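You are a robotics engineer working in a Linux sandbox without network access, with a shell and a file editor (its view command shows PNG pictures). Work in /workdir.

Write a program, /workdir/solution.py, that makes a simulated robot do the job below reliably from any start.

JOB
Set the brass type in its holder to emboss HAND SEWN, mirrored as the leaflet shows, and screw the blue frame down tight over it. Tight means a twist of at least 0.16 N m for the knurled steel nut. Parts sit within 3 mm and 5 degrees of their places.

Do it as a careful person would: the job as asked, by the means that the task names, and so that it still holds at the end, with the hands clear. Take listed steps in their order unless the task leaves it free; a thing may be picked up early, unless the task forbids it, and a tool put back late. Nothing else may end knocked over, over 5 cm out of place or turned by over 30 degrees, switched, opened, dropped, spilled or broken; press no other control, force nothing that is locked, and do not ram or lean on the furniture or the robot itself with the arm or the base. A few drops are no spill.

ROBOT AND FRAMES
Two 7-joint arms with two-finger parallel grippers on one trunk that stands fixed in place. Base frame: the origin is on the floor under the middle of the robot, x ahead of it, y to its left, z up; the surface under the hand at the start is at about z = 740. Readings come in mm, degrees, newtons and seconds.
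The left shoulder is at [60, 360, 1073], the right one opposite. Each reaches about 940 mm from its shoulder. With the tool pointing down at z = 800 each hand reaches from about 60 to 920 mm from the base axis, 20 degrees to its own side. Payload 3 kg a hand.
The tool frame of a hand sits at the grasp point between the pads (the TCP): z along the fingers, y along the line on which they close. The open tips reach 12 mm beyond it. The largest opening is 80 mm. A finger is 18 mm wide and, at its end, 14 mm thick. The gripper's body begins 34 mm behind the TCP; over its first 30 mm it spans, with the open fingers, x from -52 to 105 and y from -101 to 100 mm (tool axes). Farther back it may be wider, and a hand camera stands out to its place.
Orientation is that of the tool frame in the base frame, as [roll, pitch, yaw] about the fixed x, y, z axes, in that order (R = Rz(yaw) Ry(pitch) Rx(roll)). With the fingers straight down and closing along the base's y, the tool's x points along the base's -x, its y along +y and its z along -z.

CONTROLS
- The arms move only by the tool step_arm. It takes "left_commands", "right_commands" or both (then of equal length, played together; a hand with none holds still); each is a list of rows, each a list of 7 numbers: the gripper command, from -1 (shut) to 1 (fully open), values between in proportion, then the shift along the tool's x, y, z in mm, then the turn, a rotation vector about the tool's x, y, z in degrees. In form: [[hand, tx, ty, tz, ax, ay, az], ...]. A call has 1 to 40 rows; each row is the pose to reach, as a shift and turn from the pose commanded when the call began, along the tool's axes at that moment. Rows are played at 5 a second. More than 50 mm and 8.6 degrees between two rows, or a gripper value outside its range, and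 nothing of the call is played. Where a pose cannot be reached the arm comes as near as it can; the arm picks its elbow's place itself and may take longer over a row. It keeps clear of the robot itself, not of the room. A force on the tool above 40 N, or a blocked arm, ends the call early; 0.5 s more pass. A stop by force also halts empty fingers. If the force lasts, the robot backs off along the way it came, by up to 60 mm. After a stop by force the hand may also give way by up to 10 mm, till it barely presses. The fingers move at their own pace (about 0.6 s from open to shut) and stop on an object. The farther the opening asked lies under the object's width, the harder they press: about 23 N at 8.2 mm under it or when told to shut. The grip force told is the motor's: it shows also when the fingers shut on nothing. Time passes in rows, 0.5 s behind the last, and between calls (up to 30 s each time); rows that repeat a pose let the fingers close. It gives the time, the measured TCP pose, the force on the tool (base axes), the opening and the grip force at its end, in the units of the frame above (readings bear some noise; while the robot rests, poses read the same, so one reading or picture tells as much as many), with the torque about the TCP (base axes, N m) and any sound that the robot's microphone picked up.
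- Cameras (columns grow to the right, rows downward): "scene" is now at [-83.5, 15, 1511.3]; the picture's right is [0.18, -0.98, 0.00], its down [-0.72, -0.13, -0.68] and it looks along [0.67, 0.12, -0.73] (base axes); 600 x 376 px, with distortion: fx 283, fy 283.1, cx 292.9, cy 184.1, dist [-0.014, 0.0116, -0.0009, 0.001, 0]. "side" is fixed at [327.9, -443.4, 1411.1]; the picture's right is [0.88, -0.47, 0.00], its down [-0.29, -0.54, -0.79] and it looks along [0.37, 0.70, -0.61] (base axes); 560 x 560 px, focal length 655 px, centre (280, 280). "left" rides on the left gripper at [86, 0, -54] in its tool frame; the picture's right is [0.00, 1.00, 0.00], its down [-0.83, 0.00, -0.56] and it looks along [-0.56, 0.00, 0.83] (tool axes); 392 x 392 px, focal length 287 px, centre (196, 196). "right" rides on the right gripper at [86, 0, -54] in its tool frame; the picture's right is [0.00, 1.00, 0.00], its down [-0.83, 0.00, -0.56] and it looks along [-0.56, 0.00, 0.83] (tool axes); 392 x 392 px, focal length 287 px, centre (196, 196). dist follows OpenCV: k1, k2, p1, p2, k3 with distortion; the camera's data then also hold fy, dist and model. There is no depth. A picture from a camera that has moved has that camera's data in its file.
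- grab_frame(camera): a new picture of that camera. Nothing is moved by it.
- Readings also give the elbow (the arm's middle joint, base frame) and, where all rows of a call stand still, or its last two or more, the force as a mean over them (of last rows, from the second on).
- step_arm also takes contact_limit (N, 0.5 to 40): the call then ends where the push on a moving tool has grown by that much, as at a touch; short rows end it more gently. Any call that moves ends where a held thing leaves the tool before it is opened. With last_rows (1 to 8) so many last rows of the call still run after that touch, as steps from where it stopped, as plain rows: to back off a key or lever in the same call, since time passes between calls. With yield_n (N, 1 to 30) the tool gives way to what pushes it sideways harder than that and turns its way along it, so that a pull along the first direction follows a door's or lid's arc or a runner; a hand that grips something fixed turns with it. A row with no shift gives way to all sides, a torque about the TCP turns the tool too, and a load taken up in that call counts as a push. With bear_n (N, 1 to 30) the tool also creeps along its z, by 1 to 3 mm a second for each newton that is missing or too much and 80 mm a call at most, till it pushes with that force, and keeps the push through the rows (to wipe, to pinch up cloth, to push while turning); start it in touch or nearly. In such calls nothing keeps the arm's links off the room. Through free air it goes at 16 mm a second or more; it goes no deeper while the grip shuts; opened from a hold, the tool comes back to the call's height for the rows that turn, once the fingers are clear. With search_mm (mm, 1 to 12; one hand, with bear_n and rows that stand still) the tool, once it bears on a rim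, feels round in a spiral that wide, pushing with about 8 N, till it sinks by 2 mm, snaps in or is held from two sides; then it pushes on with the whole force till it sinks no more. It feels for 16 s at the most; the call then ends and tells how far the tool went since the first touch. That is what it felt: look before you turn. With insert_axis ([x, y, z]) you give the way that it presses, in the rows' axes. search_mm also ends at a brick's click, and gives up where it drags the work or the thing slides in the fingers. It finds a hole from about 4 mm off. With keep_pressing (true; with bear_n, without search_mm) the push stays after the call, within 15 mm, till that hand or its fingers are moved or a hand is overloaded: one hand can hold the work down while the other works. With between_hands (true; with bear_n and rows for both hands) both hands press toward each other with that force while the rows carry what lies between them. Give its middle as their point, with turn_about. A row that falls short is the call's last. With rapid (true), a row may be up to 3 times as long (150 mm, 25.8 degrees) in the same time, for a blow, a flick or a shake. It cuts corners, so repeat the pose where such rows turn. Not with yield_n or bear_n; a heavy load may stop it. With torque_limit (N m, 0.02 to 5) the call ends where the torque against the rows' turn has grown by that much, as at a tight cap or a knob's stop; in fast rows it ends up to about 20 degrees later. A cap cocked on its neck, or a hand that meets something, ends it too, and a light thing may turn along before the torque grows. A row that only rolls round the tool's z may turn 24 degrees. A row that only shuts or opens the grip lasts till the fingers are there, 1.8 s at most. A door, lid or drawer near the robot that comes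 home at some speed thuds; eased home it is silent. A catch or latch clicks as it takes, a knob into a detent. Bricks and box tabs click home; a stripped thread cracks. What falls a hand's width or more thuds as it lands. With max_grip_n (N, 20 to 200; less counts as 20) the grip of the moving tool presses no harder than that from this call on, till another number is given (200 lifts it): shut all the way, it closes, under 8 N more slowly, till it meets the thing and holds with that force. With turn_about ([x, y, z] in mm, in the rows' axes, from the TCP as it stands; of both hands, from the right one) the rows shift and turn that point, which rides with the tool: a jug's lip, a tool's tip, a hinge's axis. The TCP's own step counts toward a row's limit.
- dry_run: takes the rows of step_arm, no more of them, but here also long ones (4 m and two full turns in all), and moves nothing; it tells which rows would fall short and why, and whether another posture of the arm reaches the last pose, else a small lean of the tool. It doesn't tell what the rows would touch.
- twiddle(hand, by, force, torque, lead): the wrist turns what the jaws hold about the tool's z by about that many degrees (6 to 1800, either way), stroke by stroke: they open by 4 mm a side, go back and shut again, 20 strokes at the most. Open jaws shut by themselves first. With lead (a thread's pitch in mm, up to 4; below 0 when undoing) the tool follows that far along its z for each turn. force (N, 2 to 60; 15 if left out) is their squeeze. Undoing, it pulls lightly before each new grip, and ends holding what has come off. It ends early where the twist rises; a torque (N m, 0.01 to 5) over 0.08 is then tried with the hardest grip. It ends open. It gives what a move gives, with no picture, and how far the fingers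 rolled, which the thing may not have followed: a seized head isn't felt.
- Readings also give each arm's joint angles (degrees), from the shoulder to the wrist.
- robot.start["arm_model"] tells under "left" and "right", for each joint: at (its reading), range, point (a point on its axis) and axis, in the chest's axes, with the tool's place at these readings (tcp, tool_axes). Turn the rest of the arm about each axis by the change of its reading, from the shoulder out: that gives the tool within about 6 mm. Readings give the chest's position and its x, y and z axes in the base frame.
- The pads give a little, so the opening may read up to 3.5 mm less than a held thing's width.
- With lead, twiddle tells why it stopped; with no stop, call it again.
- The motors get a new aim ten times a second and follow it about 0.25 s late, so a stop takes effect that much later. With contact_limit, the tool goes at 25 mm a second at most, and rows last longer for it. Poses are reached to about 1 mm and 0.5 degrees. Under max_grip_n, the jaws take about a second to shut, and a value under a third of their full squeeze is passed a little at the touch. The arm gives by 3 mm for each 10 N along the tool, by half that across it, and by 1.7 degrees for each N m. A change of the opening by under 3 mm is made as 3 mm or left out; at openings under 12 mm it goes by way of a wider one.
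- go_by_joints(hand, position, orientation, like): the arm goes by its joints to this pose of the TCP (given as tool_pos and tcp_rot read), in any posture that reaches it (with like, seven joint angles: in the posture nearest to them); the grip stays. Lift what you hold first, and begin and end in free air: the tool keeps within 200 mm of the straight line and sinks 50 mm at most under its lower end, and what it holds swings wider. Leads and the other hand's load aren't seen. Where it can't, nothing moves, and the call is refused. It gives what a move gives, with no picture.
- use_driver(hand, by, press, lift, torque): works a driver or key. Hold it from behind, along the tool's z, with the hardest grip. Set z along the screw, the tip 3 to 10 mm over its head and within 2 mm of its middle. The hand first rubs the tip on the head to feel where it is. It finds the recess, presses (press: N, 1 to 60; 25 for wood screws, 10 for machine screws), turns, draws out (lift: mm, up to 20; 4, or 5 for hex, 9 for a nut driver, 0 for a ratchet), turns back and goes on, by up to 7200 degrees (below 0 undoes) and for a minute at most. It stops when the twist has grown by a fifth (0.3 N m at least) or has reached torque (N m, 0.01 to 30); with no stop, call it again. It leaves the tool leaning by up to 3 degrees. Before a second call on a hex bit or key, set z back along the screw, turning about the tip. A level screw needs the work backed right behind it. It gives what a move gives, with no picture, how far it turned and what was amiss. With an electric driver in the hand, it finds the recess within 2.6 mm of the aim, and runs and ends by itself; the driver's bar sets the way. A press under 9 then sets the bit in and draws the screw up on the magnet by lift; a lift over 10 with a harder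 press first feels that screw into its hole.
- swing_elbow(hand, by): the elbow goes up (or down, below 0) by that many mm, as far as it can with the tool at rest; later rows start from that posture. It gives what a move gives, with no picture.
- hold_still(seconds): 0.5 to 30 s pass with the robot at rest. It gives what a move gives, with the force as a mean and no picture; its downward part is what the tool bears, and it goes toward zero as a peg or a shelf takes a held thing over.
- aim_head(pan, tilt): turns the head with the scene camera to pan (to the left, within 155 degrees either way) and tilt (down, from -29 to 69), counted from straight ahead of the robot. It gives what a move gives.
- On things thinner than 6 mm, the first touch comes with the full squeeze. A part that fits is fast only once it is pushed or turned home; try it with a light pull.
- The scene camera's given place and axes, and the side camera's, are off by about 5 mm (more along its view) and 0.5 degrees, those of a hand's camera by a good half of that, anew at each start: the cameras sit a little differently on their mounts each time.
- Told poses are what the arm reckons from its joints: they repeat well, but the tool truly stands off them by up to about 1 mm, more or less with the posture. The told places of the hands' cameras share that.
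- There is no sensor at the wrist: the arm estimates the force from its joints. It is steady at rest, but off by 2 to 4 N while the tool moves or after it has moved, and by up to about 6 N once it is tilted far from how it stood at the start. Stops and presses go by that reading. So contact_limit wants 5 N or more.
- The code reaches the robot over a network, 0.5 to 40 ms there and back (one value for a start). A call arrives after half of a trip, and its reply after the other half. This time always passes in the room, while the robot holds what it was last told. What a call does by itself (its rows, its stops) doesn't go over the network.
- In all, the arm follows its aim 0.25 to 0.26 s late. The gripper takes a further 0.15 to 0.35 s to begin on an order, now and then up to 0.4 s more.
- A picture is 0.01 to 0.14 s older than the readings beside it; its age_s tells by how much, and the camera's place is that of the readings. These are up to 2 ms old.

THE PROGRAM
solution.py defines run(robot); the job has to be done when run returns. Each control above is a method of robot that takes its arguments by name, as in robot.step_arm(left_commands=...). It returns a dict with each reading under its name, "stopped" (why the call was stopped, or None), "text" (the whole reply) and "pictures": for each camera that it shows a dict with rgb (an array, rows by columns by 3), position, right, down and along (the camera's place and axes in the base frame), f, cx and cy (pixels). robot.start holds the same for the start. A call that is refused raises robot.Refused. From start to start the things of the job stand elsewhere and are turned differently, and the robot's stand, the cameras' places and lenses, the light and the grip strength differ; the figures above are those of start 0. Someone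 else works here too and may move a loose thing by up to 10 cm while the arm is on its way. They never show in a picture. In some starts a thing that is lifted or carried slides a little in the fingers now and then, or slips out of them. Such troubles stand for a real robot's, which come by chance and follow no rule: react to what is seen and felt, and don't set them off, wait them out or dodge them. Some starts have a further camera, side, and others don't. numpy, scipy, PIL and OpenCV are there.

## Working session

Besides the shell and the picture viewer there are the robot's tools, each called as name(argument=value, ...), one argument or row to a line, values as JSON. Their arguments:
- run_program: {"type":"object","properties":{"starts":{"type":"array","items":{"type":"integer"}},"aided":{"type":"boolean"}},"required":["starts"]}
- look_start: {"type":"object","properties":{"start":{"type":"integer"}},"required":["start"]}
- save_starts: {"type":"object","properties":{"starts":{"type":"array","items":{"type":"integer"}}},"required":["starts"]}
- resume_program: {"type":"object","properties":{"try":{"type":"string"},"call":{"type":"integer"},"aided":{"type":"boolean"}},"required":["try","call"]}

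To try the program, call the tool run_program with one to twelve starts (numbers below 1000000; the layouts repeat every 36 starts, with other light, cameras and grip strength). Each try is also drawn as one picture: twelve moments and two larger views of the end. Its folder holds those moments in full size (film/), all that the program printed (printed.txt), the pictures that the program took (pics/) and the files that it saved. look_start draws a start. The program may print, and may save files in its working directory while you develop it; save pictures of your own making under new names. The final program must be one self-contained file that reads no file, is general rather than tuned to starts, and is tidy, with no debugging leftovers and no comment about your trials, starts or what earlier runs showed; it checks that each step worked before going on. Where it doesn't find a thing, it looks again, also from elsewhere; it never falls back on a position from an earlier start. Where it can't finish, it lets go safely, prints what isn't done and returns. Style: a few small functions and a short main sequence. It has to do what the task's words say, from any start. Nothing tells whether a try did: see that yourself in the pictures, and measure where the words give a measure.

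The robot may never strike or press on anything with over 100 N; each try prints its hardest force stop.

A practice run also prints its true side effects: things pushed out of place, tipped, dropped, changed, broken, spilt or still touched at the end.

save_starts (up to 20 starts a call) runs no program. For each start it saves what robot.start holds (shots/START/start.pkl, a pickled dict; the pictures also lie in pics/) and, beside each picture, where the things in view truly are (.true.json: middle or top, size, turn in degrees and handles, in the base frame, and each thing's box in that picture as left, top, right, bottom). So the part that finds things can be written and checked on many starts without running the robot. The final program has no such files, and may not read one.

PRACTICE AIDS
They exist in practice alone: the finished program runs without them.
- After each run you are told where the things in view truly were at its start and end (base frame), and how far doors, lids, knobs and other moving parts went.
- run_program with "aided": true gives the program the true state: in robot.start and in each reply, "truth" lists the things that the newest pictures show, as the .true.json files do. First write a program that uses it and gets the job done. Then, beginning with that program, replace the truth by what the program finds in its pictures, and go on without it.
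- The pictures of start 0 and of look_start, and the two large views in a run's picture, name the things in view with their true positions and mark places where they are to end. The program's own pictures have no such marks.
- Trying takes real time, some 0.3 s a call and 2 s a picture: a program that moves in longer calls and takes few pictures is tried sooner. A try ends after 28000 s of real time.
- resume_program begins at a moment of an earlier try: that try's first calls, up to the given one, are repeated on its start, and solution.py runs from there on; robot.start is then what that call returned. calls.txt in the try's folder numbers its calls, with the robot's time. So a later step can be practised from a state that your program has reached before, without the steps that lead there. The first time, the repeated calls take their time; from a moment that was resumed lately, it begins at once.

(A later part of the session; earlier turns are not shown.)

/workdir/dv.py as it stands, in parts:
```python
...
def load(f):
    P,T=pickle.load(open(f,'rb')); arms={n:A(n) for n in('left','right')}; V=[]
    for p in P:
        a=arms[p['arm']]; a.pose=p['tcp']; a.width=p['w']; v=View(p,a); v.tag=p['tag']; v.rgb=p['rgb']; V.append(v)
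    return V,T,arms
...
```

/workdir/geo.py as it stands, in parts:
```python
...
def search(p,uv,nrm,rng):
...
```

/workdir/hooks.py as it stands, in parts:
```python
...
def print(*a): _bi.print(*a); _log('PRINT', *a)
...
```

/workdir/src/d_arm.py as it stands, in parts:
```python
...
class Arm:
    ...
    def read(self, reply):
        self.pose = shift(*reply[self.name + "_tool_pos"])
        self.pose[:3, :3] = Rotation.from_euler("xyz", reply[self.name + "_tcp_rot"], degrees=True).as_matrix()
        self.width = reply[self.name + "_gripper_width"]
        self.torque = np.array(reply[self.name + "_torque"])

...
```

```bash
cd /workdir && ls runs/019_start76 | head -40; ls runs/019_start76/film; python3 - <<'P'
from dv import *
from mont import mont
import inspect as I
print(open('mont.py').read())
for s in (76,92,72,77):
    L=[l for l in open(f'runs/019_start{s}/log.txt') if 'find_leaflet ->' in l or 'restage' in l or 'PRINT' in l]
    print(s); print(''.join(l[:160] if l.endswith('\n') and len(l)<160 else l[:160]+'\n' for l in L))
P
```

```text
calls.txt
film
film.png
log.txt
pics
pics.pkl
printed.txt
solution.py
state0.z
state1.z
state2.z
state3.z
state4.z
state5.z
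state6.z
state7.z
00_0s.png
01_27s.png
02_46s.png
03_70s.png
04_88s.png
05_113s.png
06_136s.png
07_171s.png
08_204s.png
09_256s.png
10_303s.png
11_362s.png
import sys
from PIL import Image
def mont(files,out,cols=3,scale=1.5,crop=None):
    ims=[f if not isinstance(f,str) else Image.open(f).convert('RGB') for f in files]
    ims=[Image.fromarray(i) if not isinstance(i,Image.Image) else i for i in ims]
    if crop: ims=[i.crop(crop) for i in ims]
    ims=[i.resize((int(i.width*scale),int(i.height*scale)),Image.LANCZOS) for i in ims]
    w=max(i.width for i in ims);h=max(i.height for i in ims)
    W=Image.new('RGB',(w*cols,h*((len(ims)+cols-1)//cols)))
    for k,i in enumerate(ims): W.paste(i,((k%cols)*w,(k//cols)*h))
    W.save(out)
if __name__=='__main__':
    mont(sys.argv[4:],sys.argv[1],int(sys.argv[2]),float(sys.argv[3]))

76
  22.5 #18   find_leaflet -> leaflet<[891.8 100.5   0. ] y-93.5 t0.0>
 179.2 #142   restage  W<[477.7 360.4  -0.1] y118.5 t0.0>
 248.4 #187   restage  unread<[637.8 497.4   8.1] y-54.0 t90.0>
 353.1 #255   restage  unread<[817.6  31.2   9.1] y-68.8 t90.0>
 353.1 #277  PRINT Stopped, as the unread cannot be grasped where it lies. Not done: block 7 (D), block 8 (N), block 9 (A), block 10 (H), block 11 (diamond), th

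92
  23.0 #18   find_leaflet -> leaflet<[873.6 236.5   0. ] y-83.1 t0.0>
 219.9 #164   restage  unread<[810.  429.   15.9] y98.0 t100.9>
 219.9 #164  PRINT Stopped, as the unread cannot be grasped where it lies. Not done: block 5 (S), block 6 (blank), block 7 (D), block 8 (N), block 9 (A), block 

72
  22.3 #18   find_leaflet -> leaflet<[921.  190.2   0. ] y-92.3 t0.0>
 277.3 #195   restage  D<[ 696.8 -132.    -0.1] y130.2 t0.0>
 398.7 #266  PRINT Trying again: the H slipped out of the fingers
 410.6 #278   restage  unread<[570.4 570.4   8.9] y-76.6 t90.0>
 504.8 #334  PRINT Trying again: the diamond does not go down
 920.5 #626   restage  nut<[785.  -76.4   7.2] y-1.5 t44.7>
 920.5 #644  PRINT Stopped, as the nut cannot be grasped where it lies. Not done: the second nut

77
  22.9 #18   find_leaflet -> leaflet<[813.9  31.3   0. ] y-90.1 t0.0>
 158.1 #127   restage  N<[757.8 276.4  -0.1] y47.5 t0.0>
 295.1 #216   restage  D<[ 647.4 -223.6    7.9] y93.1 t0.0>
 336.8 #238  PRINT Trying again: the D is no longer where it was
 371.6 #264   restage  unread<[496.1 396.6   8.9] y11.8 t90.0>
 426.4 #296   restage  A<[ 743.2 -163.    -0.1] y-164.4 t0.0>
 496.8 #341   restage  unread<[ 492.6 -125.7    7.2] y111.5 t90.0>
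 559.2 #381  PRINT Trying again: the diamond does not go down
 603.3 #415  PRINT Trying again: the diamond does not go down
 866.8 #585   restage  nut<[759.4 -20.8   0.3] y-0.0 t0.0>
 871.0 #736  PRINT Stopped, as the nut cannot be grasped where it lies. Not done: the second nut
```

```bash
cd /workdir && python3 mont.py m.png 2 1.3 shots/4/pics/*side.png shots/20/pics/*side.png shots/0/pics/*side.png shots/5/pics/*side.png 2>&1 | tail -3; ls shots/4 shots/4/pics; grep -n "restage  unread<\[817" -B14 -A6 runs/019_start76/log.txt | cut -c1-220
```

```text
shots/4:
pics
start.pkl

shots/4/pics:
000_left.json
000_left.png
000_left.true.json
000_right.json
000_right.png
000_right.true.json
000_scene.json
000_scene.png
000_scene.true.json
000_side.json
000_side.png
000_side.true.json
396- 340.6 #244   pic 73
397- 342.7 #245   . l 8  [ 400.5  599.3 1000.5] F [ 1.1 -3.   0. ] Tz 0.13 w 80.0 0.2 j [-19 -18 -16 148  -7  49 -55]  
398- 342.7 #246   pic 74
399- 345.1 #247   . l 9  [ 400.1  360.2 1000.4] F [-0.1 -2.3 -0.3] Tz 0.07 w 80.0 0.1 j [ -4 -32   4 161   3  51 -27]  
400- 345.1 #248   pic 75
401- 347.2 #249   . l 8  [600.9 360.4 999.6] F [ 0.9 -2.4 -0.6] Tz 0.0 w 80.0 0.1 j [ -5   4   5 125   0  51 -24]  
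402- 347.2 #250   pic 76
403- 347.2 #250   inspect  block [832.5  37.5 740. ]
404- 351.3 #252    . l 13  [812.2  15.7 845.6] F [ 0.  -1.7 -0.9] Tz 0.18 w 80.0 0.0 j [22 56  2 76 -7 18  6]  
405- 351.3 #253    pic 77
406- 353.1 #254    . l 6  [778.6  87.1 807.6] F [ 0.  -1.8  0.8] Tz 0.14 w 80.0 0.0 j [17 51  4 93 -7  6  3]  
407- 353.1 #255    pic 78
408- 353.1 #255    find_block [832.5  37.5 740. ] ( )
409- 353.1 #255    find_block -> unread<[817.6  31.2   9.1] y-68.8 t90.0>
410: 353.1 #255   restage  unread<[817.6  31.2   9.1] y-68.8 t90.0>
411- 353.1 #256    dry: (row 8: the arm is stretched; short by 8.0 mm and 13.0 degrees; another posture of the arm reaches the last pose)
412- 353.1 #257    dry: (row 7: the arm is stretched; short by 4.0 mm and 5.0 degrees; another posture of the arm reaches the last pose)
413- 353.1 #258    dry: (row 8: the arm is stretched; short by 8.0 mm and 12.0 degrees; another posture of the arm reaches the last pose)
414- 353.1 #259    dry: (row 8: the arm is stretched; short by 8.0 mm and 13.0 degrees; another posture of the arm reaches the last pose)
415- 353.1 #260    dry: (row 7: the arm is stretched; short by 4.0 mm and 5.0 degrees; another posture of the arm reaches the last pose)
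416- 353.1 #261    dry: (row 8: the arm is stretched; short by 8.0 mm and 12.0 degrees; another posture of the arm reaches the last pose)
```

View /workdir/m.png

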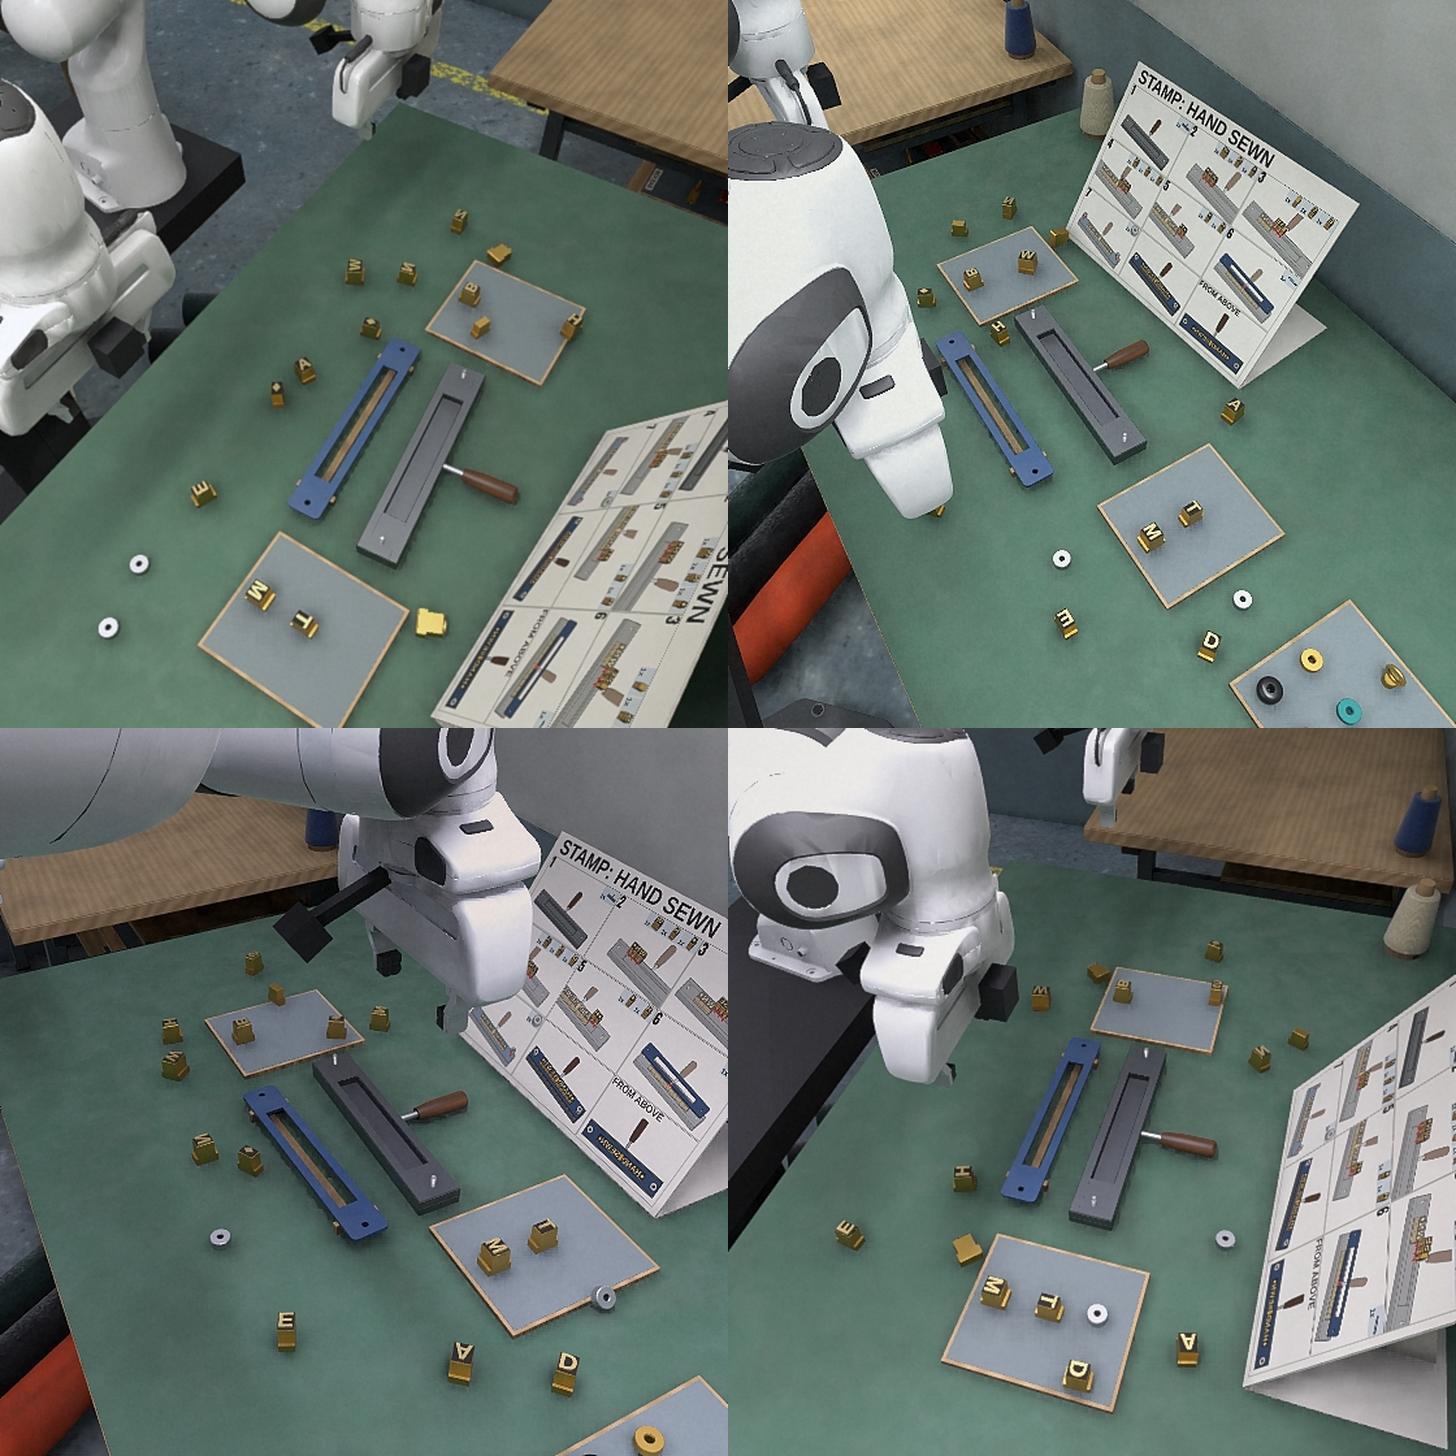

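```bash
cd /workdir && grep -n "START 4 " -A19 ov.txt | cut -c1-110; grep -n "find_block\|inspect\|PRINT" runs/019_start76/log.txt | grep -v "( )" | cut -c1-120
```

```text
69:START 4 ['scene', 'right', 'left', 'side'] [469.0, 454.4, 980.5] [480.3, -68.6, 1039.2] [5.4, 47.9]
70-    blank space block [685.0, 361.0, 761.0] [12.0, 27.0, 26.0] -20.0 0 [748.0, 774.0] 
71-    blue clamp frame [618.0, 145.0, 756.0] [285.0, 44.0, 5.0] -86.0 0 [754.0, 759.0] 
72-    diamond type block [504.0, 125.0, 756.0] [14.0, 27.0, 32.0] 34.0 0 [740.0, 772.0] 
73-    diamond type block [552.0, 283.0, 756.0] [14.0, 27.0, 32.0] 101.0 0 [740.0, 772.0] 
74-    knurled steel nut [501.0, -147.0, 745.0] [22.0, 21.0, 11.0] -29.0 0 [740.0, 751.0] 
75-    knurled steel nut [520.0, -220.0, 745.0] [22.0, 21.0, 11.0] -95.0 0 [740.0, 751.0] 
76-    letter a type block [513.0, 175.0, 756.0] [19.0, 27.0, 32.0] 64.0 0 [740.0, 772.0] 
77-    letter b type block [645.0, 405.0, 764.0] [18.0, 27.0, 32.0] -90.0 0 [748.0, 780.0] 
78-    letter d type block [823.0, -29.0, 749.0] [18.0, 27.0, 32.0] -178.0 90 [740.0, 757.0] 
79-    letter e type block [510.0, -40.0, 756.0] [16.0, 27.0, 32.0] -24.0 0 [740.0, 772.0] 
80-    letter h type block [792.0, 429.0, 764.0] [17.0, 27.0, 32.0] 167.0 0 [748.0, 780.0] 
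81-    letter n type block [546.0, 396.0, 756.0] [16.0, 27.0, 32.0] -78.0 0 [740.0, 772.0] 
82-    letter n type block [561.0, 534.0, 756.0] [16.0, 27.0, 32.0] -179.0 0 [740.0, 772.0] 
83-    letter s type block [644.0, 511.0, 748.0] [16.0, 27.0, 32.0] -164.0 90 [740.0, 756.0] 
84-    letter w type block [478.0, 359.0, 756.0] [25.0, 27.0, 32.0] 118.0 0 [740.0, 772.0] 
85-    type holder [763.0, 152.0, 758.0] [289.0, 147.0, 37.0] -84.0 0 [740.0, 777.0] 
86-START 5 ['scene', 'right', 'left', 'side'] [511.2, 404.0, 1036.5] [482.9, -44.6, 1006.8] [8.6, 50.2]
87-    blank space block [805.0, 335.0, 753.0] [12.0, 27.0, 26.0] -113.0 0 [740.0, 766.0] 
88-    blue clamp frame [515.0, 100.0, 756.0] [285.0, 44.0, 5.0] -90.0 0 [754.0, 759.0] 
33:  34.5 #24   inspect  block [560. 535. 740.]
40:  44.2 #30    find_block -> N<[560.7 534.9  -0.1] y1.3 t0.0>
41:  44.2 #30   inspect  block [640. 510. 740.]
47:  49.3 #35    find_block -> unread<[637.8 497.4   8.1] y-54.0 t90.0>
48:  49.3 #35   inspect  block [795. 430. 740.]
54:  54.5 #40    find_block -> H<[791.7 430.3   7.8] y167.9 t0.0>
55:  54.5 #40   inspect  block [645.  407.5 740. ]
61:  59.6 #45    find_block -> B<[644.7 406.3   7.9] y-89.9 t0.0>
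62:  59.6 #45   inspect  block [545. 400. 740.]
68:  64.4 #50    find_block -> N<[545.8 397.5  -0.2] y103.1 t0.0>
69:  64.4 #50   inspect  block [687.5 362.5 740. ]
75:  69.6 #55    find_block -> blank<[684.9 362.2   7.9] y159.8 t0.0>
76:  69.6 #55   inspect  block [472.5 360.  740. ]
82:  74.6 #60    find_block -> W<[477.7 360.4  -0.1] y118.5 t0.0>
83:  74.6 #60   inspect  block [545.  282.5 740. ]
89:  79.9 #65    find_block -> diamond<[552.5 283.6  -0.1] y100.9 t0.0>
90:  79.9 #65   inspect  block [507.5 177.5 740. ]
96:  84.8 #70    find_block -> A<[513.3 175.7  -0.1] y63.6 t0.0>
97:  84.8 #70   inspect  block [500.  127.5 740. ]
103:  89.5 #75    find_block -> diamond<[504.5 126.   -0.2] y34.0 t0.0>
104:  89.5 #75   inspect  block [822.5 -27.5 740. ]
111: 100.1 #81   inspect  block [507.5 -40.  740. ]
117: 104.8 #86    find_block -> E<[510.5 -38.7  -0.1] y-25.0 t0.0>
118: 104.8 #86   inspect  block [ 645.  -102.5  740. ]
124: 109.9 #91    find_block -> M<[ 644.8 -104.     7.9] y-90.3 t0.0>
125: 109.9 #91   inspect  block [ 705. -105.  740.]
131: 114.6 #96    find_block -> T<[ 705.1 -103.7    7.9] y-90.1 t0.0>
132: 114.6 #96   inspect  nut [ 500.  -147.5  740. ]
139: 119.4 #101   inspect  nut [ 520. -220.  740.]
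146: 123.1 #106   inspect  block [ 717.5 -315.   740. ]
248: 199.1 #153     inspect  block [425.   42.5 740. ]
255: 207.5 #159      find_block -> W<[425.2  41.4  -0.1] y-53.8 t0.0>
323: 270.7 #198     inspect  block [425.  40. 740.]
330: 278.3 #204      find_block -> S<[424.7  39.8  -0.1] y-113.0 t0.0>
403: 347.2 #250   inspect  block [832.5  37.5 740. ]
409: 353.1 #255    find_block -> unread<[817.6  31.2   9.1] y-68.8 t90.0>
433: 353.1 #277  PRINT Stopped, as the unread cannot be grasped where it lies. Not done: block 7 (D), block 8 (N), block
```

```bash
cd /workdir && for s in 77 72 76; do echo == $s; tac runs/019_start$s/log.txt | sed '/ restage  /q' | tac | grep -v "^ *[0-9.]* #[0-9]* *dry" | cut -c1-170 | head -8;  tac runs/019_start$s/log.txt | sed '/ restage  /q' | grep dry: | sed 's/.*dry: //; s/[0-9.]* mm/X mm/; s/[0-9.]* degrees/X/' | sort | uniq -c | sort -rn | head -8; done; tail -n 160 runs/019_start77/calls.txt | head -8 | cut -c1-300
```

```text
== 77
 866.8 #585   restage  nut<[759.4 -20.8   0.3] y-0.0 t0.0>
 871.0 #586    . l 18  [ 400.9  540.4 1038.5] F [ 0.2 -0.8  0.1] Tz 0.24 w 32.2 0.0 j [-36 -27   8 150   4  56 -32]  
 871.0 #736  PRINT Stopped, as the nut cannot be grasped where it lies. Not done: the second nut
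 875.9 #737  . l 4  [ 399.5  540.3 1039.9] F [ 0.1 -0.7 -0.2] Tz 0.25 w 32.2 0.1 j [-36 -27   8 151   4  56 -32]  
 877.2 #738  . r 4  [ 399.7 -540.5 1040.2] F [0.6 1.3 3.2] Tz -0.22 w 80.0 0.1 j [ 17 -36 -43 149 -28  62  -6]  
== 72
 920.5 #626   restage  nut<[785.  -76.4   7.2] y-1.5 t44.7>
 920.5 #644  PRINT Stopped, as the nut cannot be grasped where it lies. Not done: the second nut
 922.3 #645  . r 2  [728.1 -75.8 823.9] F [ 1.6 -1.6  0.8] Tz 0.08 w 80.0 0.1 j [ -9  52  37  93 -50  35  31]  
 923.8 #646  . r 5  [728.4 -75.6 869.4] F [ 0.3 -1.4  1.1] Tz 0.08 w 80.0 0.0 j [-11  48  40  94 -46  38  29]  
 925.2 #647  . l 4  [ 400.4  539.9 1040.1] F [-0.1  0.5 -0.4] Tz 0.08 w 80.0 0.0 j [-42 -27  14 150   8  57 -34]  
 929.2 #648  . r 17  [ 399.  -539.4 1040. ] F [ 0.6 -0.1  0.4] Tz 0.02 w 80.0 0.1 j [-64 -32  35 150  21  60 -44]  
== 76
 353.1 #255   restage  unread<[817.6  31.2   9.1] y-68.8 t90.0>
 353.1 #277  PRINT Stopped, as the unread cannot be grasped where it lies. Not done: block 7 (D), block 8 (N), block 9 (A), block 10 (H), block 11 (diamond), the frame, t
 355.7 #278  . l 2  [778.7  87.1 807.6] F [ 0.1 -1.8  0.8] Tz 0.14 w 80.0 0.0 j [17 51  4 93 -7  6  3]  
 357.3 #279  . l 5  [778.3  87.4 852.4] F [ 0.7 -2.8 -1.4] Tz 0.22 w 80.0 0.2 j [16 46  4 96 -7  9  3]  
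 361.2 #280  . l 17  [ 399.8  539.  1041. ] F [ 0.6 -2.5 -1.1] Tz 0.06 w 80.0 0.1 j [-19 -27  -8 150  -4  56 -24]  
 362.5 #281  . r 4  [ 399.8 -540.1 1040.3] F [-0.8  2.2 -0.5] Tz -0.05 w 80.0 0.0 j [ -4 -29 -23 150 -13  57 -18]  
     12 (row 8: the arm is stretched; short by X mm and X; another posture of the arm reaches the last pose)
      8 (row 9: the arm is stretched; short by X mm and X; another posture of the arm reaches the last pose)
      2 (row 7: the arm is stretched; short by X mm and X; another posture of the arm reaches the last pose)
579 859.7 s step_arm
580 861.0 s step_arm
581 862.5 s step_arm
582 863.8 s step_arm
583 865.3 s step_arm
584 866.8 s step_arm
585 866.8 s grab_frame
586 871.0 s step_arm
```

```bash
cd /workdir && python3 - <<'P'
import pickle,numpy as np
st=pickle.load(open('shots/5/start.pkl','rb'))
import pprint
for k in ('left','right'): print(k, st['arm_model'][k])
print([k for k in st])
P
```

```text
left {'at': [-3.72, -13.8, -1.79, 139.28, -0.52, 54.5, -5.15], 'range': [[-164.0, 164.0], [-99.0, 99.0], [-164.0, 164.0], [6.0, 174.0], [-164.0, 164.0], [-33.0, 179.0], [-209.0, 119.0]], 'point': [[60.0, 360.0, 0.0], [60.0, 360.0, 0.0], [-15.2, 355.1, 306.9], [64.6, 362.9, 326.5], [423.6, 396.1, 170.8], [423.6, 396.1, 170.8], [511.2, 404.0, 63.8]], 'axis': [[0.0, 0.0, -1.0], [-0.0649, 0.9979, 0.0], [0.238, 0.0155, -0.9712], [-0.0952, 0.9954, -0.0075], [-0.8109, -0.0732, 0.5806], [-0.09, 0.9959, 0.0], [-0.0001, 0.0, 1.0]], 'slides': [False, False, False, False, False, False, False], 'tcp': [511.2, 404.0, -36.2], 'tool_axes': [[-1.0, -0.0003, -0.0001], [-0.0003, 1.0, 0.0], [0.0001, 0.0, -1.0]]}
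right {'at': [31.78, 0.92, 4.95, 127.45, -0.11, 51.72, 36.78], 'range': [[-164.0, 164.0], [-99.0, 99.0], [-164.0, 164.0], [6.0, 174.0], [-164.0, 164.0], [-33.0, 179.0], [-209.0, 119.0]], 'point': [[60.0, -360.0, 0.0], [60.0, -360.0, 0.0], [64.3, -357.3, 316.0], [130.4, -308.0, 314.6], [412.6, -97.2, 141.0], [412.6, -97.2, 141.0], [483.0, -44.6, 33.9]], 'axis': [[0.0, 0.0, 1.0], [-0.5266, 0.8501, 0.0], [0.0136, 0.0084, 0.9999], [-0.598, 0.8015, 0.0014], [0.6279, 0.4695, -0.6207], [-0.5989, 0.8008, -0.0001], [-0.0012, -0.001, -1.0]], 'slides': [False, False, False, False, False, False, False], 'tcp': [482.9, -44.7, -66.1], 'tool_axes': [[-1.0, -0.0001, 0.0012], [-0.0002, 1.0, -0.001], [-0.0012, -0.001, -1.0]]}
['stopped', 'text', 'time', 'left_tool_pos', 'left_tcp_rot', 'left_contact_force', 'left_torque', 'left_gripper_width', 'left_grasp_force', 'left_joint angles', 'left_elbow', 'right_tool_pos', 'right_tcp_rot', 'right_contact_force', 'right_torque', 'right_gripper_width', 'right_grasp_force', 'right_joint angles', 'right_elbow', 'chest position', 'chest axes', 'head pan, tilt', 'pictures', 'arm_model']
```

```bash
cd /workdir && cat > tw.py <<'P'
import sys,re
for d in sys.argv[1:]:
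    L=open(d+'/log.txt').read().split('\n'); out=[]
    for i,l in enumerate(L):
        m=re.search(r' twist left \[(.*?)\] (\S+) (\S+) (\S+)',l)
        if m:
            rows=[]
            for k in L[i+1:i+8]:
                if 'twist ->' in k: res=k.split()[-1]; break
                g=re.search(r'Tz (\S+) w (\S+) (\S+) j',k)
                if g: rows.append(g.groups())
            z=float(m.group(1).split()[2])
            if len(rows)>=4 and z<781.6: out.append('%s/%s w%s>%s T%s>%s>%s =%s'%(m.group(2)[:-3],m.group(3).split('.')[0],rows[1][1],rows[2][1],rows[1][0],rows[2][0],rows[3][0],res))
    print('==',d,rows[1][2] if out else ''); 
    for k in range(0,len(out),3): print(' | '.join(out[k:k+3]))
P
python3 tw.py runs/019_start101 runs/019_start84 runs/019_start72 | cut -c1-170; grep -h -o "w 2[01]\.[0-9] [12][0-9]\.[0-9]" runs/019_start*/log.txt >/dev/null; for d in runs/019_start* runs/01[5-6]*; do echo $d $(grep -o " w 2[01]\.[0-9] [12][0-9]\.[0-9]" $d/log.txt | head -3 | awk '{print $3}'); done
```

```text
== runs/019_start101 
== runs/019_start84 
== runs/019_start72 
runs/019_start101 19.8 20.1 20.1
runs/019_start72 22.2 21.8 22.2
runs/019_start76
runs/019_start77 25.1 25.1 25.0
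runs/019_start84
runs/019_start92
runs/015_start37 25.5 25.1 24.5
runs/016_start37 25.1 25.1 25.3
```

```bash
cd /workdir && grep -n -A6 " twist " runs/019_start101/log.txt | sed -n '120,130p' | cut -c1-170;  for d in runs/019_start*; do echo $d $(grep -o " w [12][0-9]\.[0-9]* [12][0-9]\.[0-9]" $d/log.txt | head -3 | awk '{print $3}'); done
```

```text
942: 596.0 #399   twist -> 0.02
943: 596.0 #399   twist left (763.19 11.86 781.40) 23.40 190.00 19
944- 598.1 #400    . l 8  [763.7  11.7 780.6] F [-0.4  0.4  0.8] Tz 0.06 w 29.2 0.1 j [29 69 -5 51  6 60 48]  
945- 599.4 #401    . l 2  [763.3  11.7 780.6] F [-1.3  1.2  1.6] Tz 0.01 w 21.4 19.8 j [29 69 -5 51  6 60 48]  
946- 601.9 #402    . l 10  [764.5  11.9 780.5] F [ 1.4 -1.   2.6] Tz -0.09 w 21.2 19.8 j [  15   71   22   51  -24   62 -132]  
947- 603.0 #403    . l 2  [763.7  12.2 780.6] F [0.1 0.2 3.2] Tz 0.01 w 29.2 0.0 j [  15   71   22   51  -24   62 -132]  
948: 603.0 #403   twist -> -0.10
949: 603.0 #403   twist left (763.19 11.86 781.20) -166.60 10 2
950- 603.8 #404    . l 1  [763.7  12.2 780.6] F [0.  0.1 3.2] Tz 0.01 w 29.2 0.0 j [  15   71   22   51  -24   61 -132]  
951- 605.1 #405    . l 2  [763.5  11.9 780.7] F [-1.5 -0.7  1. ] Tz 0.04 w 21.2 20.0 j [  15   71   22   51  -24   62 -132]  
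952- 606.6 #406    . l 5  [764.1  11.9 780.7] F [ 0.  -0.2  2.8] Tz 0.05 w 20.6 19.7 j [  14   72   24   50  -25   62 -141]  
runs/019_start101 19.8 20.1 20.1
runs/019_start72 22.2 21.8 22.2
runs/019_start76
runs/019_start77 25.1 25.1 25.0
runs/019_start84
runs/019_start92
```

```bash
cd /workdir && sed -i 's/twist left \\\[(\.\*?)\\\]/twist left \\((.*?)\\)/' tw.py && python3 tw.py runs/019_start101 runs/019_start84 runs/019_start72 | cut -c1-170; for s in 76 84 92; do grep -o " w [12][0-9]\.[0-9]* [0-9]*\.[0-9]" runs/019_start$s/log.txt | sed -n '1,60p' | awk '$3>3{print $3}' | head -4 | xargs; done
```

```text
== runs/019_start101 19.9
23/190 w20.9>21.1 T0.01>-0.06>0.1 =-0.16 | -166/10 w21.1>20.6 T-0.01>0.25>0.01 =0.24 | -159/10 w21.2>20.7 T0.08>0.03>0.06 =-0.03
-151/10 w21.2>21.2 T0.05>0.12>0.07 =0.05 | -144/10 w20.9>21.4 T0.11>0.07>0.01 =0.06 | -136/10 w20.6>21.1 T-0.02>0.13>-0.01 =0.14
-129/10 w21.1>20.6 T-0.14>0.15>-0.06 =0.21 | -121/10 w21.4>21.1 T0.04>0.04>-0.08 =0.12 | -114/10 w21.2>21.2 T0.04>0.05>0.03 =0.02
23/190 w21.4>21.2 T0.01>-0.09>0.01 =-0.10 | -166/10 w21.2>20.6 T0.04>0.05>0.06 =-0.01 | -159/10 w21.4>21.1 T0.16>-0.11>-0.12 =0.01
-151/10 w21.1>21.4 T0.07>0.11>0.03 =0.08 | -144/10 w20.6>21.2 T0.04>0.26>0.0 =0.26 | -136/10 w20.7>20.7 T-0.08>0.25>-0.04 =0.29
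-129/10 w21.2>20.7 T0.06>0.03>0.06 =-0.03 | -121/10 w21.2>21.2 T0.17>0.01>0.04 =-0.03 | -114/10 w21.1>21.4 T0.11>0.16>0.03 =0.13
23/190 w21.2>21.4 T0.2>-0.01>-0.03 =0.02 | -166/10 w21.2>20.7 T-0.11>0.06>0.09 =-0.03 | -159/10 w21.2>21.2 T-0.04>0.1>-0.04 =0.14
-151/10 w20.7>21.4 T0.18>0.13>0.05 =0.08 | -144/10 w20.6>21.1 T0.05>0.14>-0.01 =0.15 | -136/10 w21.1>20.6 T0.0>0.18>-0.02 =0.20
-129/10 w21.4>21.1 T0.06>-0.01>-0.02 =0.01 | -121/10 w21.2>21.2 T0.04>0.16>0.17 =-0.01 | -114/10 w20.7>21.2 T0.07>0.11>-0.03 =0.14
23/190 w21.2>21.4 T0.07>0.02>0.02 =0.00 | -166/10 w21.4>21.1 T0.08>0.14>0.11 =0.03 | -159/10 w21.2>21.4 T0.04>0.17>0.11 =0.06
-151/10 w20.6>21.2 T0.08>0.23>0.08 =0.15 | -144/10 w20.7>20.7 T-0.03>0.2>0.04 =0.16 | -136/10 w21.2>20.6 T0.08>0.13>0.09 =0.04
-129/10 w21.4>21.1 T0.06>0.05>0.03 =0.02 | -121/10 w21.1>21.4 T0.11>0.15>0.04 =0.11 | -114/10 w20.6>21.2 T-0.08>0.16>-0.04 =0.20
== runs/019_start84 39.0
39/190 w21.0>20.7 T-0.1>0.0>-0.05 =0.05 | -150/10 w20.7>20.2 T-0.11>0.07>-0.15 =0.22 | -143/10 w21.0>20.4 T0.04>-0.03>-0.07 =0.04
-135/10 w21.0>21.0 T0.04>-0.05>-0.19 =0.14 | -128/10 w20.4>21.0 T0.13>0.2>-0.07 =0.27 | -120/10 w20.4>20.4 T-0.01>0.32>0.02 =0.30
-113/10 w21.0>20.2 T0.01>0.14>-0.01 =0.15 | -105/10 w21.0>20.7 T-0.01>0.12>0.06 =0.06 | -98/10 w20.7>21.0 T-0.14>0.23>-0.01 =0.24
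15/190 w20.7>20.7 T0.17>0.32>0.02 =0.30 | -174/10 w20.7>21.0 T0.12>0.21>-0.07 =0.28 | -166/10 w20.2>20.7 T-0.21>0.22>-0.12 =0.34
-159/10 w20.7>20.4 T-0.14>0.29>-0.19 =0.48 | -151/10 w21.0>20.4 T-0.08>-0.2>-0.1 =-0.10 | -144/10 w21.0>21.0 T0.15>0.21>0.09 =0.12
-136/10 w20.4>21.0 T0.06>0.09>-0.06 =0.15 | -129/10 w20.2>20.7 T0.05>0.34>-0.02 =0.36 | -121/10 w20.7>20.2 T0.02>0.16>-0.07 =0.23
== runs/019_start72 21.7
51/190 w21.1>21.4 T0.01>0.12>-0.1 =0.22 | -138/10 w21.1>21.4 T-0.08>0.08>-0.04 =0.12 | -131/10 w20.5>21.4 T-0.09>0.08>-0.02 =0.10
-123/10 w20.8>20.8 T-0.14>0.17>0.17 =0.00 | -116/10 w21.1>20.5 T-0.07>-0.08>-0.13 =0.05 | -108/10 w21.4>21.1 T0.15>-0.04>0.0 =-0.04
-101/10 w21.1>21.4 T-0.01>0.22>0.03 =0.19 | -93/10 w20.5>21.1 T0.04>0.19>0.05 =0.14 | -86/10 w20.8>20.5 T0.14>0.15>-0.06 =0.21
51/190 w20.5>20.8 T0.17>0.3>0.06 =0.24 | -138/10 w20.8>21.4 T0.15>-0.09>-0.19 =0.10 | -131/10 w20.5>20.8 T0.08>0.25>-0.02 =0.27
-123/10 w21.1>20.5 T0.11>0.14>0.02 =0.12 | -116/10 w21.4>21.1 T-0.24>0.04>-0.01 =0.05 | -108/10 w21.1>21.4 T0.05>0.1>-0.04 =0.14
-101/10 w20.5>21.1 T-0.1>0.11>0.01 =0.10 | -93/10 w20.8>20.8 T-0.12>0.17>0.02 =0.15 | -86/10 w21.1>20.5 T-0.1>-0.05>-0.09 =0.04
51/190 w20.8>20.5 T0.12>0.22>0.01 =0.21 | -138/10 w20.5>21.1 T0.04>0.12>-0.09 =0.21 | -131/10 w20.8>20.5 T-0.22>0.21>0.03 =0.18
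-123/10 w21.4>20.8 T-0.06>-0.03>0.13 =-0.16 | -116/10 w21.4>21.1 T-0.13>-0.25>-0.3 =0.05 | -108/10 w20.8>21.4 T-0.08>0.19>0.09 =0.10
-101/10 w20.5>21.1 T-0.07>0.19>0.02 =0.17 | -93/10 w21.1>20.5 T-0.19>0.14>-0.07 =0.21 | -86/10 w21.4>20.8 T-0.22>-0.06>0.02 =-0.08
34.3 34.1 33.8 34.4
39.1 39.3 39.1 39.0
36.0 35.7 36.0 35.7
```

```bash
cd /workdir && awk '/set_block  10/{p=1} /set_frame/{p=0} p' runs/019_start77/log.txt | sed 's/ j \[.*\]//; s/{.contact_limit.: \([0-9]*\)}/CL\1/' | cut -c1-210 | grep -v "pic \|dry" | head -64
```

```text
 496.8 #341  set_block  10
 496.8 #341   restage  unread<[ 492.6 -125.7    7.2] y111.5 t90.0>
 496.8 #343    take  unread<[ 492.6 -125.7    7.2] y111.5 t90.0> G(left <[ 473.8 -107.8   16.6] y136.3 t150.0> o31)
 500.4 #344     . l 15  [ 474.2 -107.3  806.7] F [ 0.6  0.1 -1.6] Tz -0.16 w 29.8 0.2  
 500.4 #345       fit <[ 492.7 -126.     7.2] y114.6 t90.0> met 0.86 moved [-0.   0.1 -0.2] [-0.  0.  0.] [('diamond ', [481.0, -116.0, 747.0], -44.0, 90)]
 503.5 #346     . l 9 CL12 [ 473.3 -109.1  756.5] F [ 0.2 -0.5 -1.7] Tz 0.01 w 29.8 0.0  
 504.8 #347     . l 2  [ 473.2 -109.2  756.5] F [-0.1 -0.7 -1.7] Tz 0.02 w 20.5 25.4  
 504.8 #347    set_down  left <[402.5  67.5   0. ] y-119.9 t0.0>
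 509.6 #348     . l 21  [422.9  30.7 837. ] F [-1.4 -0.3 -1.5] Tz 0.2 w 20.5 24.4  
 512.3 #349     . l 11  [406.7  74.8 778. ] F [-2.8  0.5 -1.6] Tz 0.56 w 20.5 25.4  
 515.2 #350     . l 13 CL7 [407.3  75.9 766.3] F [-2.4  1.1 -0.8] Tz 0.18 w 20.5 25.1 stopped in row 12 (left hand): the force on the tool changed by as much as was asked; the commanded pose now lies on the row
 516.5 #351     . l 2  [407.3  75.9 766.3] F [-2.3  0.6 -1.2] Tz 0.18 w 32.5 0.1  
 518.0 #352     . l 5  [407.6  76.  811.6] F [-2.5  0.1 -1.4] Tz 0.27 w 32.5 0.0  
 518.0 #352     inspect  block [402.5  67.5 740. ]
 522.8 #354      . l 21  [412.8  27.6 836. ] F [ 1.   0.5 -0.6] Tz 0.01 w 79.5 0.1  
 524.1 #355      . l 4  [413.2  25.  835.9] F [ 0.7  0.8 -0.5] Tz -0.03 w 79.5 0.0  
 525.8 #357      . l 6  [392.9 108.6 835.6] F [ 1.5 -0.9  0. ] Tz 0.12 w 79.5 0.0  
 525.8 #358      find_block [402.5  67.5 740. ] ( )
 525.8 #358      find_block -> diamond<[403.4  67.2  -0.1] y60.6 t0.0>
 525.8 #359   take  diamond<[403.4  67.2  -0.1] y60.6 t0.0> G(left <[405.1  70.3  24.9] y-119.4 t180.0> o31)
 531.7 #360    . l 18  [405.6  70.2 814.8] F [ 0.1 -0.1 -0.1] Tz 0.09 w 30.5 0.0  
 531.7 #361      fit <[403.7  67.4  -0.1] y60.5 t0.0> met 0.81 moved [ 0.3 -0.2  0. ] [-0.  -0.  -0.1] [('diamond ', [402.0, 67.0, 756.0], -120.0, 0)]
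 534.6 #362    . l 8 CL12 [405.7  70.7 765.1] F [0.5 0.  0.4] Tz -0.09 w 30.5 0.1  
 536.0 #363    . l 2  [405.7  70.7 764.9] F [0.3 0.  0.5] Tz -0.11 w 20.8 24.2  
 536.0 #363   hover  <[84.2  0.  12. ] y-0.0 t0.0> (0 0 45)
 540.7 #364    . l 21  [604.5  13.4 836.5] F [-0.7 -0.7 -1.5] Tz 0.19 w 20.8 25.1  
 542.0 #365    . l 4  [605.1  13.9 822.2] F [-0.5  0.1 -1.7] Tz -0.02 w 20.8 25.2  
 542.0 #366    check_grip left 
 542.0 #366       fit <[605.5  18.   57.2] y-90.4 t0.5> met 0.67 moved [-0.1  0.4  0. ] [ 0.2  0.3 -0.1] [('diamond ', [605.0, 18.0, 813.0], 90.0, 0)]
 542.0 #366       fit <[605.5  18.8  57.9] y-90.4 t0.4> met 0.74 moved [-0.9  0.4  0.7] [ 0.2  0.1 -0.1] [('diamond ', [605.0, 18.0, 813.0], 90.0, 0)]
 542.0 #366    check_grip -> 0.75
 542.0 #366   hover -> 
 542.0 #366     fit <[605.5 104.6  -0. ] y-89.9 t0.0> met 0.86 moved [-2.   0.2 -0. ] [-0.  0.  0.] [('type hol', [652.0, 100.0, 758.0], -90.0, 0)]
 542.0 #366     fit <[605.5 104.6  -0. ] y-89.9 t0.0> met 0.86 moved [-2.   0.2 -0. ] [-0.  0.  0.] [('type hol', [652.0, 100.0, 758.0], -90.0, 0)]
 542.0 #366   lower  <[84.2  0.  12. ] y-0.0 t0.0> 36 ((0.60 0) (1.60 0) (0.60 1) (0.60 -1)) 5
 543.2 #367    . l 3  [605.3  16.2 812.6] F [-0.3 -0.6 -1. ] Tz -0.07 w 20.8 25.3  
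 544.4 #368    . l 10 CL9 [605.4  16.1 808.8] F [ 0.2 -0.6 -0.2] Tz 0.0 w 20.8 24.6 stopped in row 4 (left hand): the force on the tool changed by as much as was asked; the commanded pose now lies on the row's 
 545.5 #369    . l 3  [605.2  16.  812.5] F [ 0.2 -0.3 -1.6] Tz -0.01 w 20.8 25.2  
 546.6 #370    . l 3  [604.7  14.8 813.2] F [ 0.  -0.7 -0.9] Tz -0.09 w 20.8 24.6  
 547.8 #371    . l 10 CL9 [604.5  14.9 808. ] F [-0.2 -0.5 -0.4] Tz -0.1 w 20.8 24.6 stopped in row 3 (left hand): the force on the tool changed by as much as was asked; the commanded pose now lies on the row's
 549.0 #372    . l 3  [604.9  14.7 813.5] F [-0.3 -0.1 -1.5] Tz 0.11 w 20.8 24.5  
 550.1 #373    . l 3  [606.6  15.8 813.1] F [-0.5 -0.6 -1.1] Tz 0.02 w 20.8 25.0  
 551.3 #374    . l 10 CL9 [607.   15.8 808.3] F [-0.1 -0.2 -0.4] Tz 0.11 w 20.8 25.6 stopped in row 4 (left hand): the force on the tool changed by as much as was asked; the commanded pose now lies on the row's
 552.5 #375    . l 3  [606.4  16.1 812.7] F [ 0.  -0.2 -1.4] Tz -0.02 w 20.8 25.3  
 553.6 #376    . l 3  [604.1  16.1 812.6] F [ 0.1 -0.7 -0.7] Tz 0.01 w 20.8 25.1  
 554.7 #377    . l 10 CL9 [604.4  15.5 808.3] F [-0.5 -0.5  0.8] Tz 0.08 w 20.8 24.4 stopped in row 3 (left hand): the force on the tool changed by as much as was asked; the commanded pose now lies on the row's
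 555.8 #378    . l 3  [604.2  16.  812.7] F [-0.5 -0.6 -1. ] Tz 0.01 w 20.8 24.8  
 556.9 #379    . l 3  [604.6  17.4 813. ] F [-0.4 -0.5 -1. ] Tz 0.01 w 20.8 24.9  
 558.1 #380    . l 10 CL9 [604.6  16.8 808.3] F [-0.9 -0.5 -0.2] Tz 0.04 w 20.8 24.7 stopped in row 4 (left hand): the force on the tool changed by as much as was asked; the commanded pose now lies on the row's
 559.2 #381    . l 3  [604.8  17.3 812.7] F [-0.4  0.1 -1.1] Tz -0.11 w 20.8 24.9  
 559.2 #381  PRINT Trying again: the diamond does not go down
 559.2 #381  recover  the diamond does not go down
 559.2 #381   put_aside  left
 559.2 #382    set_down  left <[402.5  67.5   0. ] y-89.9 t0.0>
 562.0 #383     . l 11  [402.   63.7 777.1] F [ 1.5  1.  -1.1] Tz 0.09 w 20.8 24.8  
 565.1 #384     . l 13 CL7 [402.2  63.1 764.7] F [0.  1.5 4.9] Tz 0.01 w 20.8 25.4  
 566.9 #385     . l 2  [402.3  63.1 764.7] F [ 1.5  0.5 -0.2] Tz 0.02 w 32.8 0.0  
 568.4 #386     . l 5  [402.2  63.3 807.4] F [ 0.5 -0.7 -0.2] Tz 0.13 w 32.8 0.0  
 568.4 #386     inspect  block [402.5  67.5 740. ]
 571.1 #388      . l 11  [413.6  25.2 835.3] F [-0.1 -1.1 -0.9] Tz -0.08 w 80.0 0.1  
 572.9 #390      . l 6  [393.1 108.7 836.5] F [ 0.5  0.5 -0.5] Tz 0.05 w 80.0 0.1  
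 572.9 #391      find_block [402.5  67.5 740. ] ( )
 572.9 #391      find_block -> diamond<[403.1  67.7  -0.1] y-90.2 t0.0>
 575.0 #392   . l 2  [393.2 108.6 836.5] F [ 0.5  0.5 -0.5] Tz 0.05 w 80.0 0.1  
```

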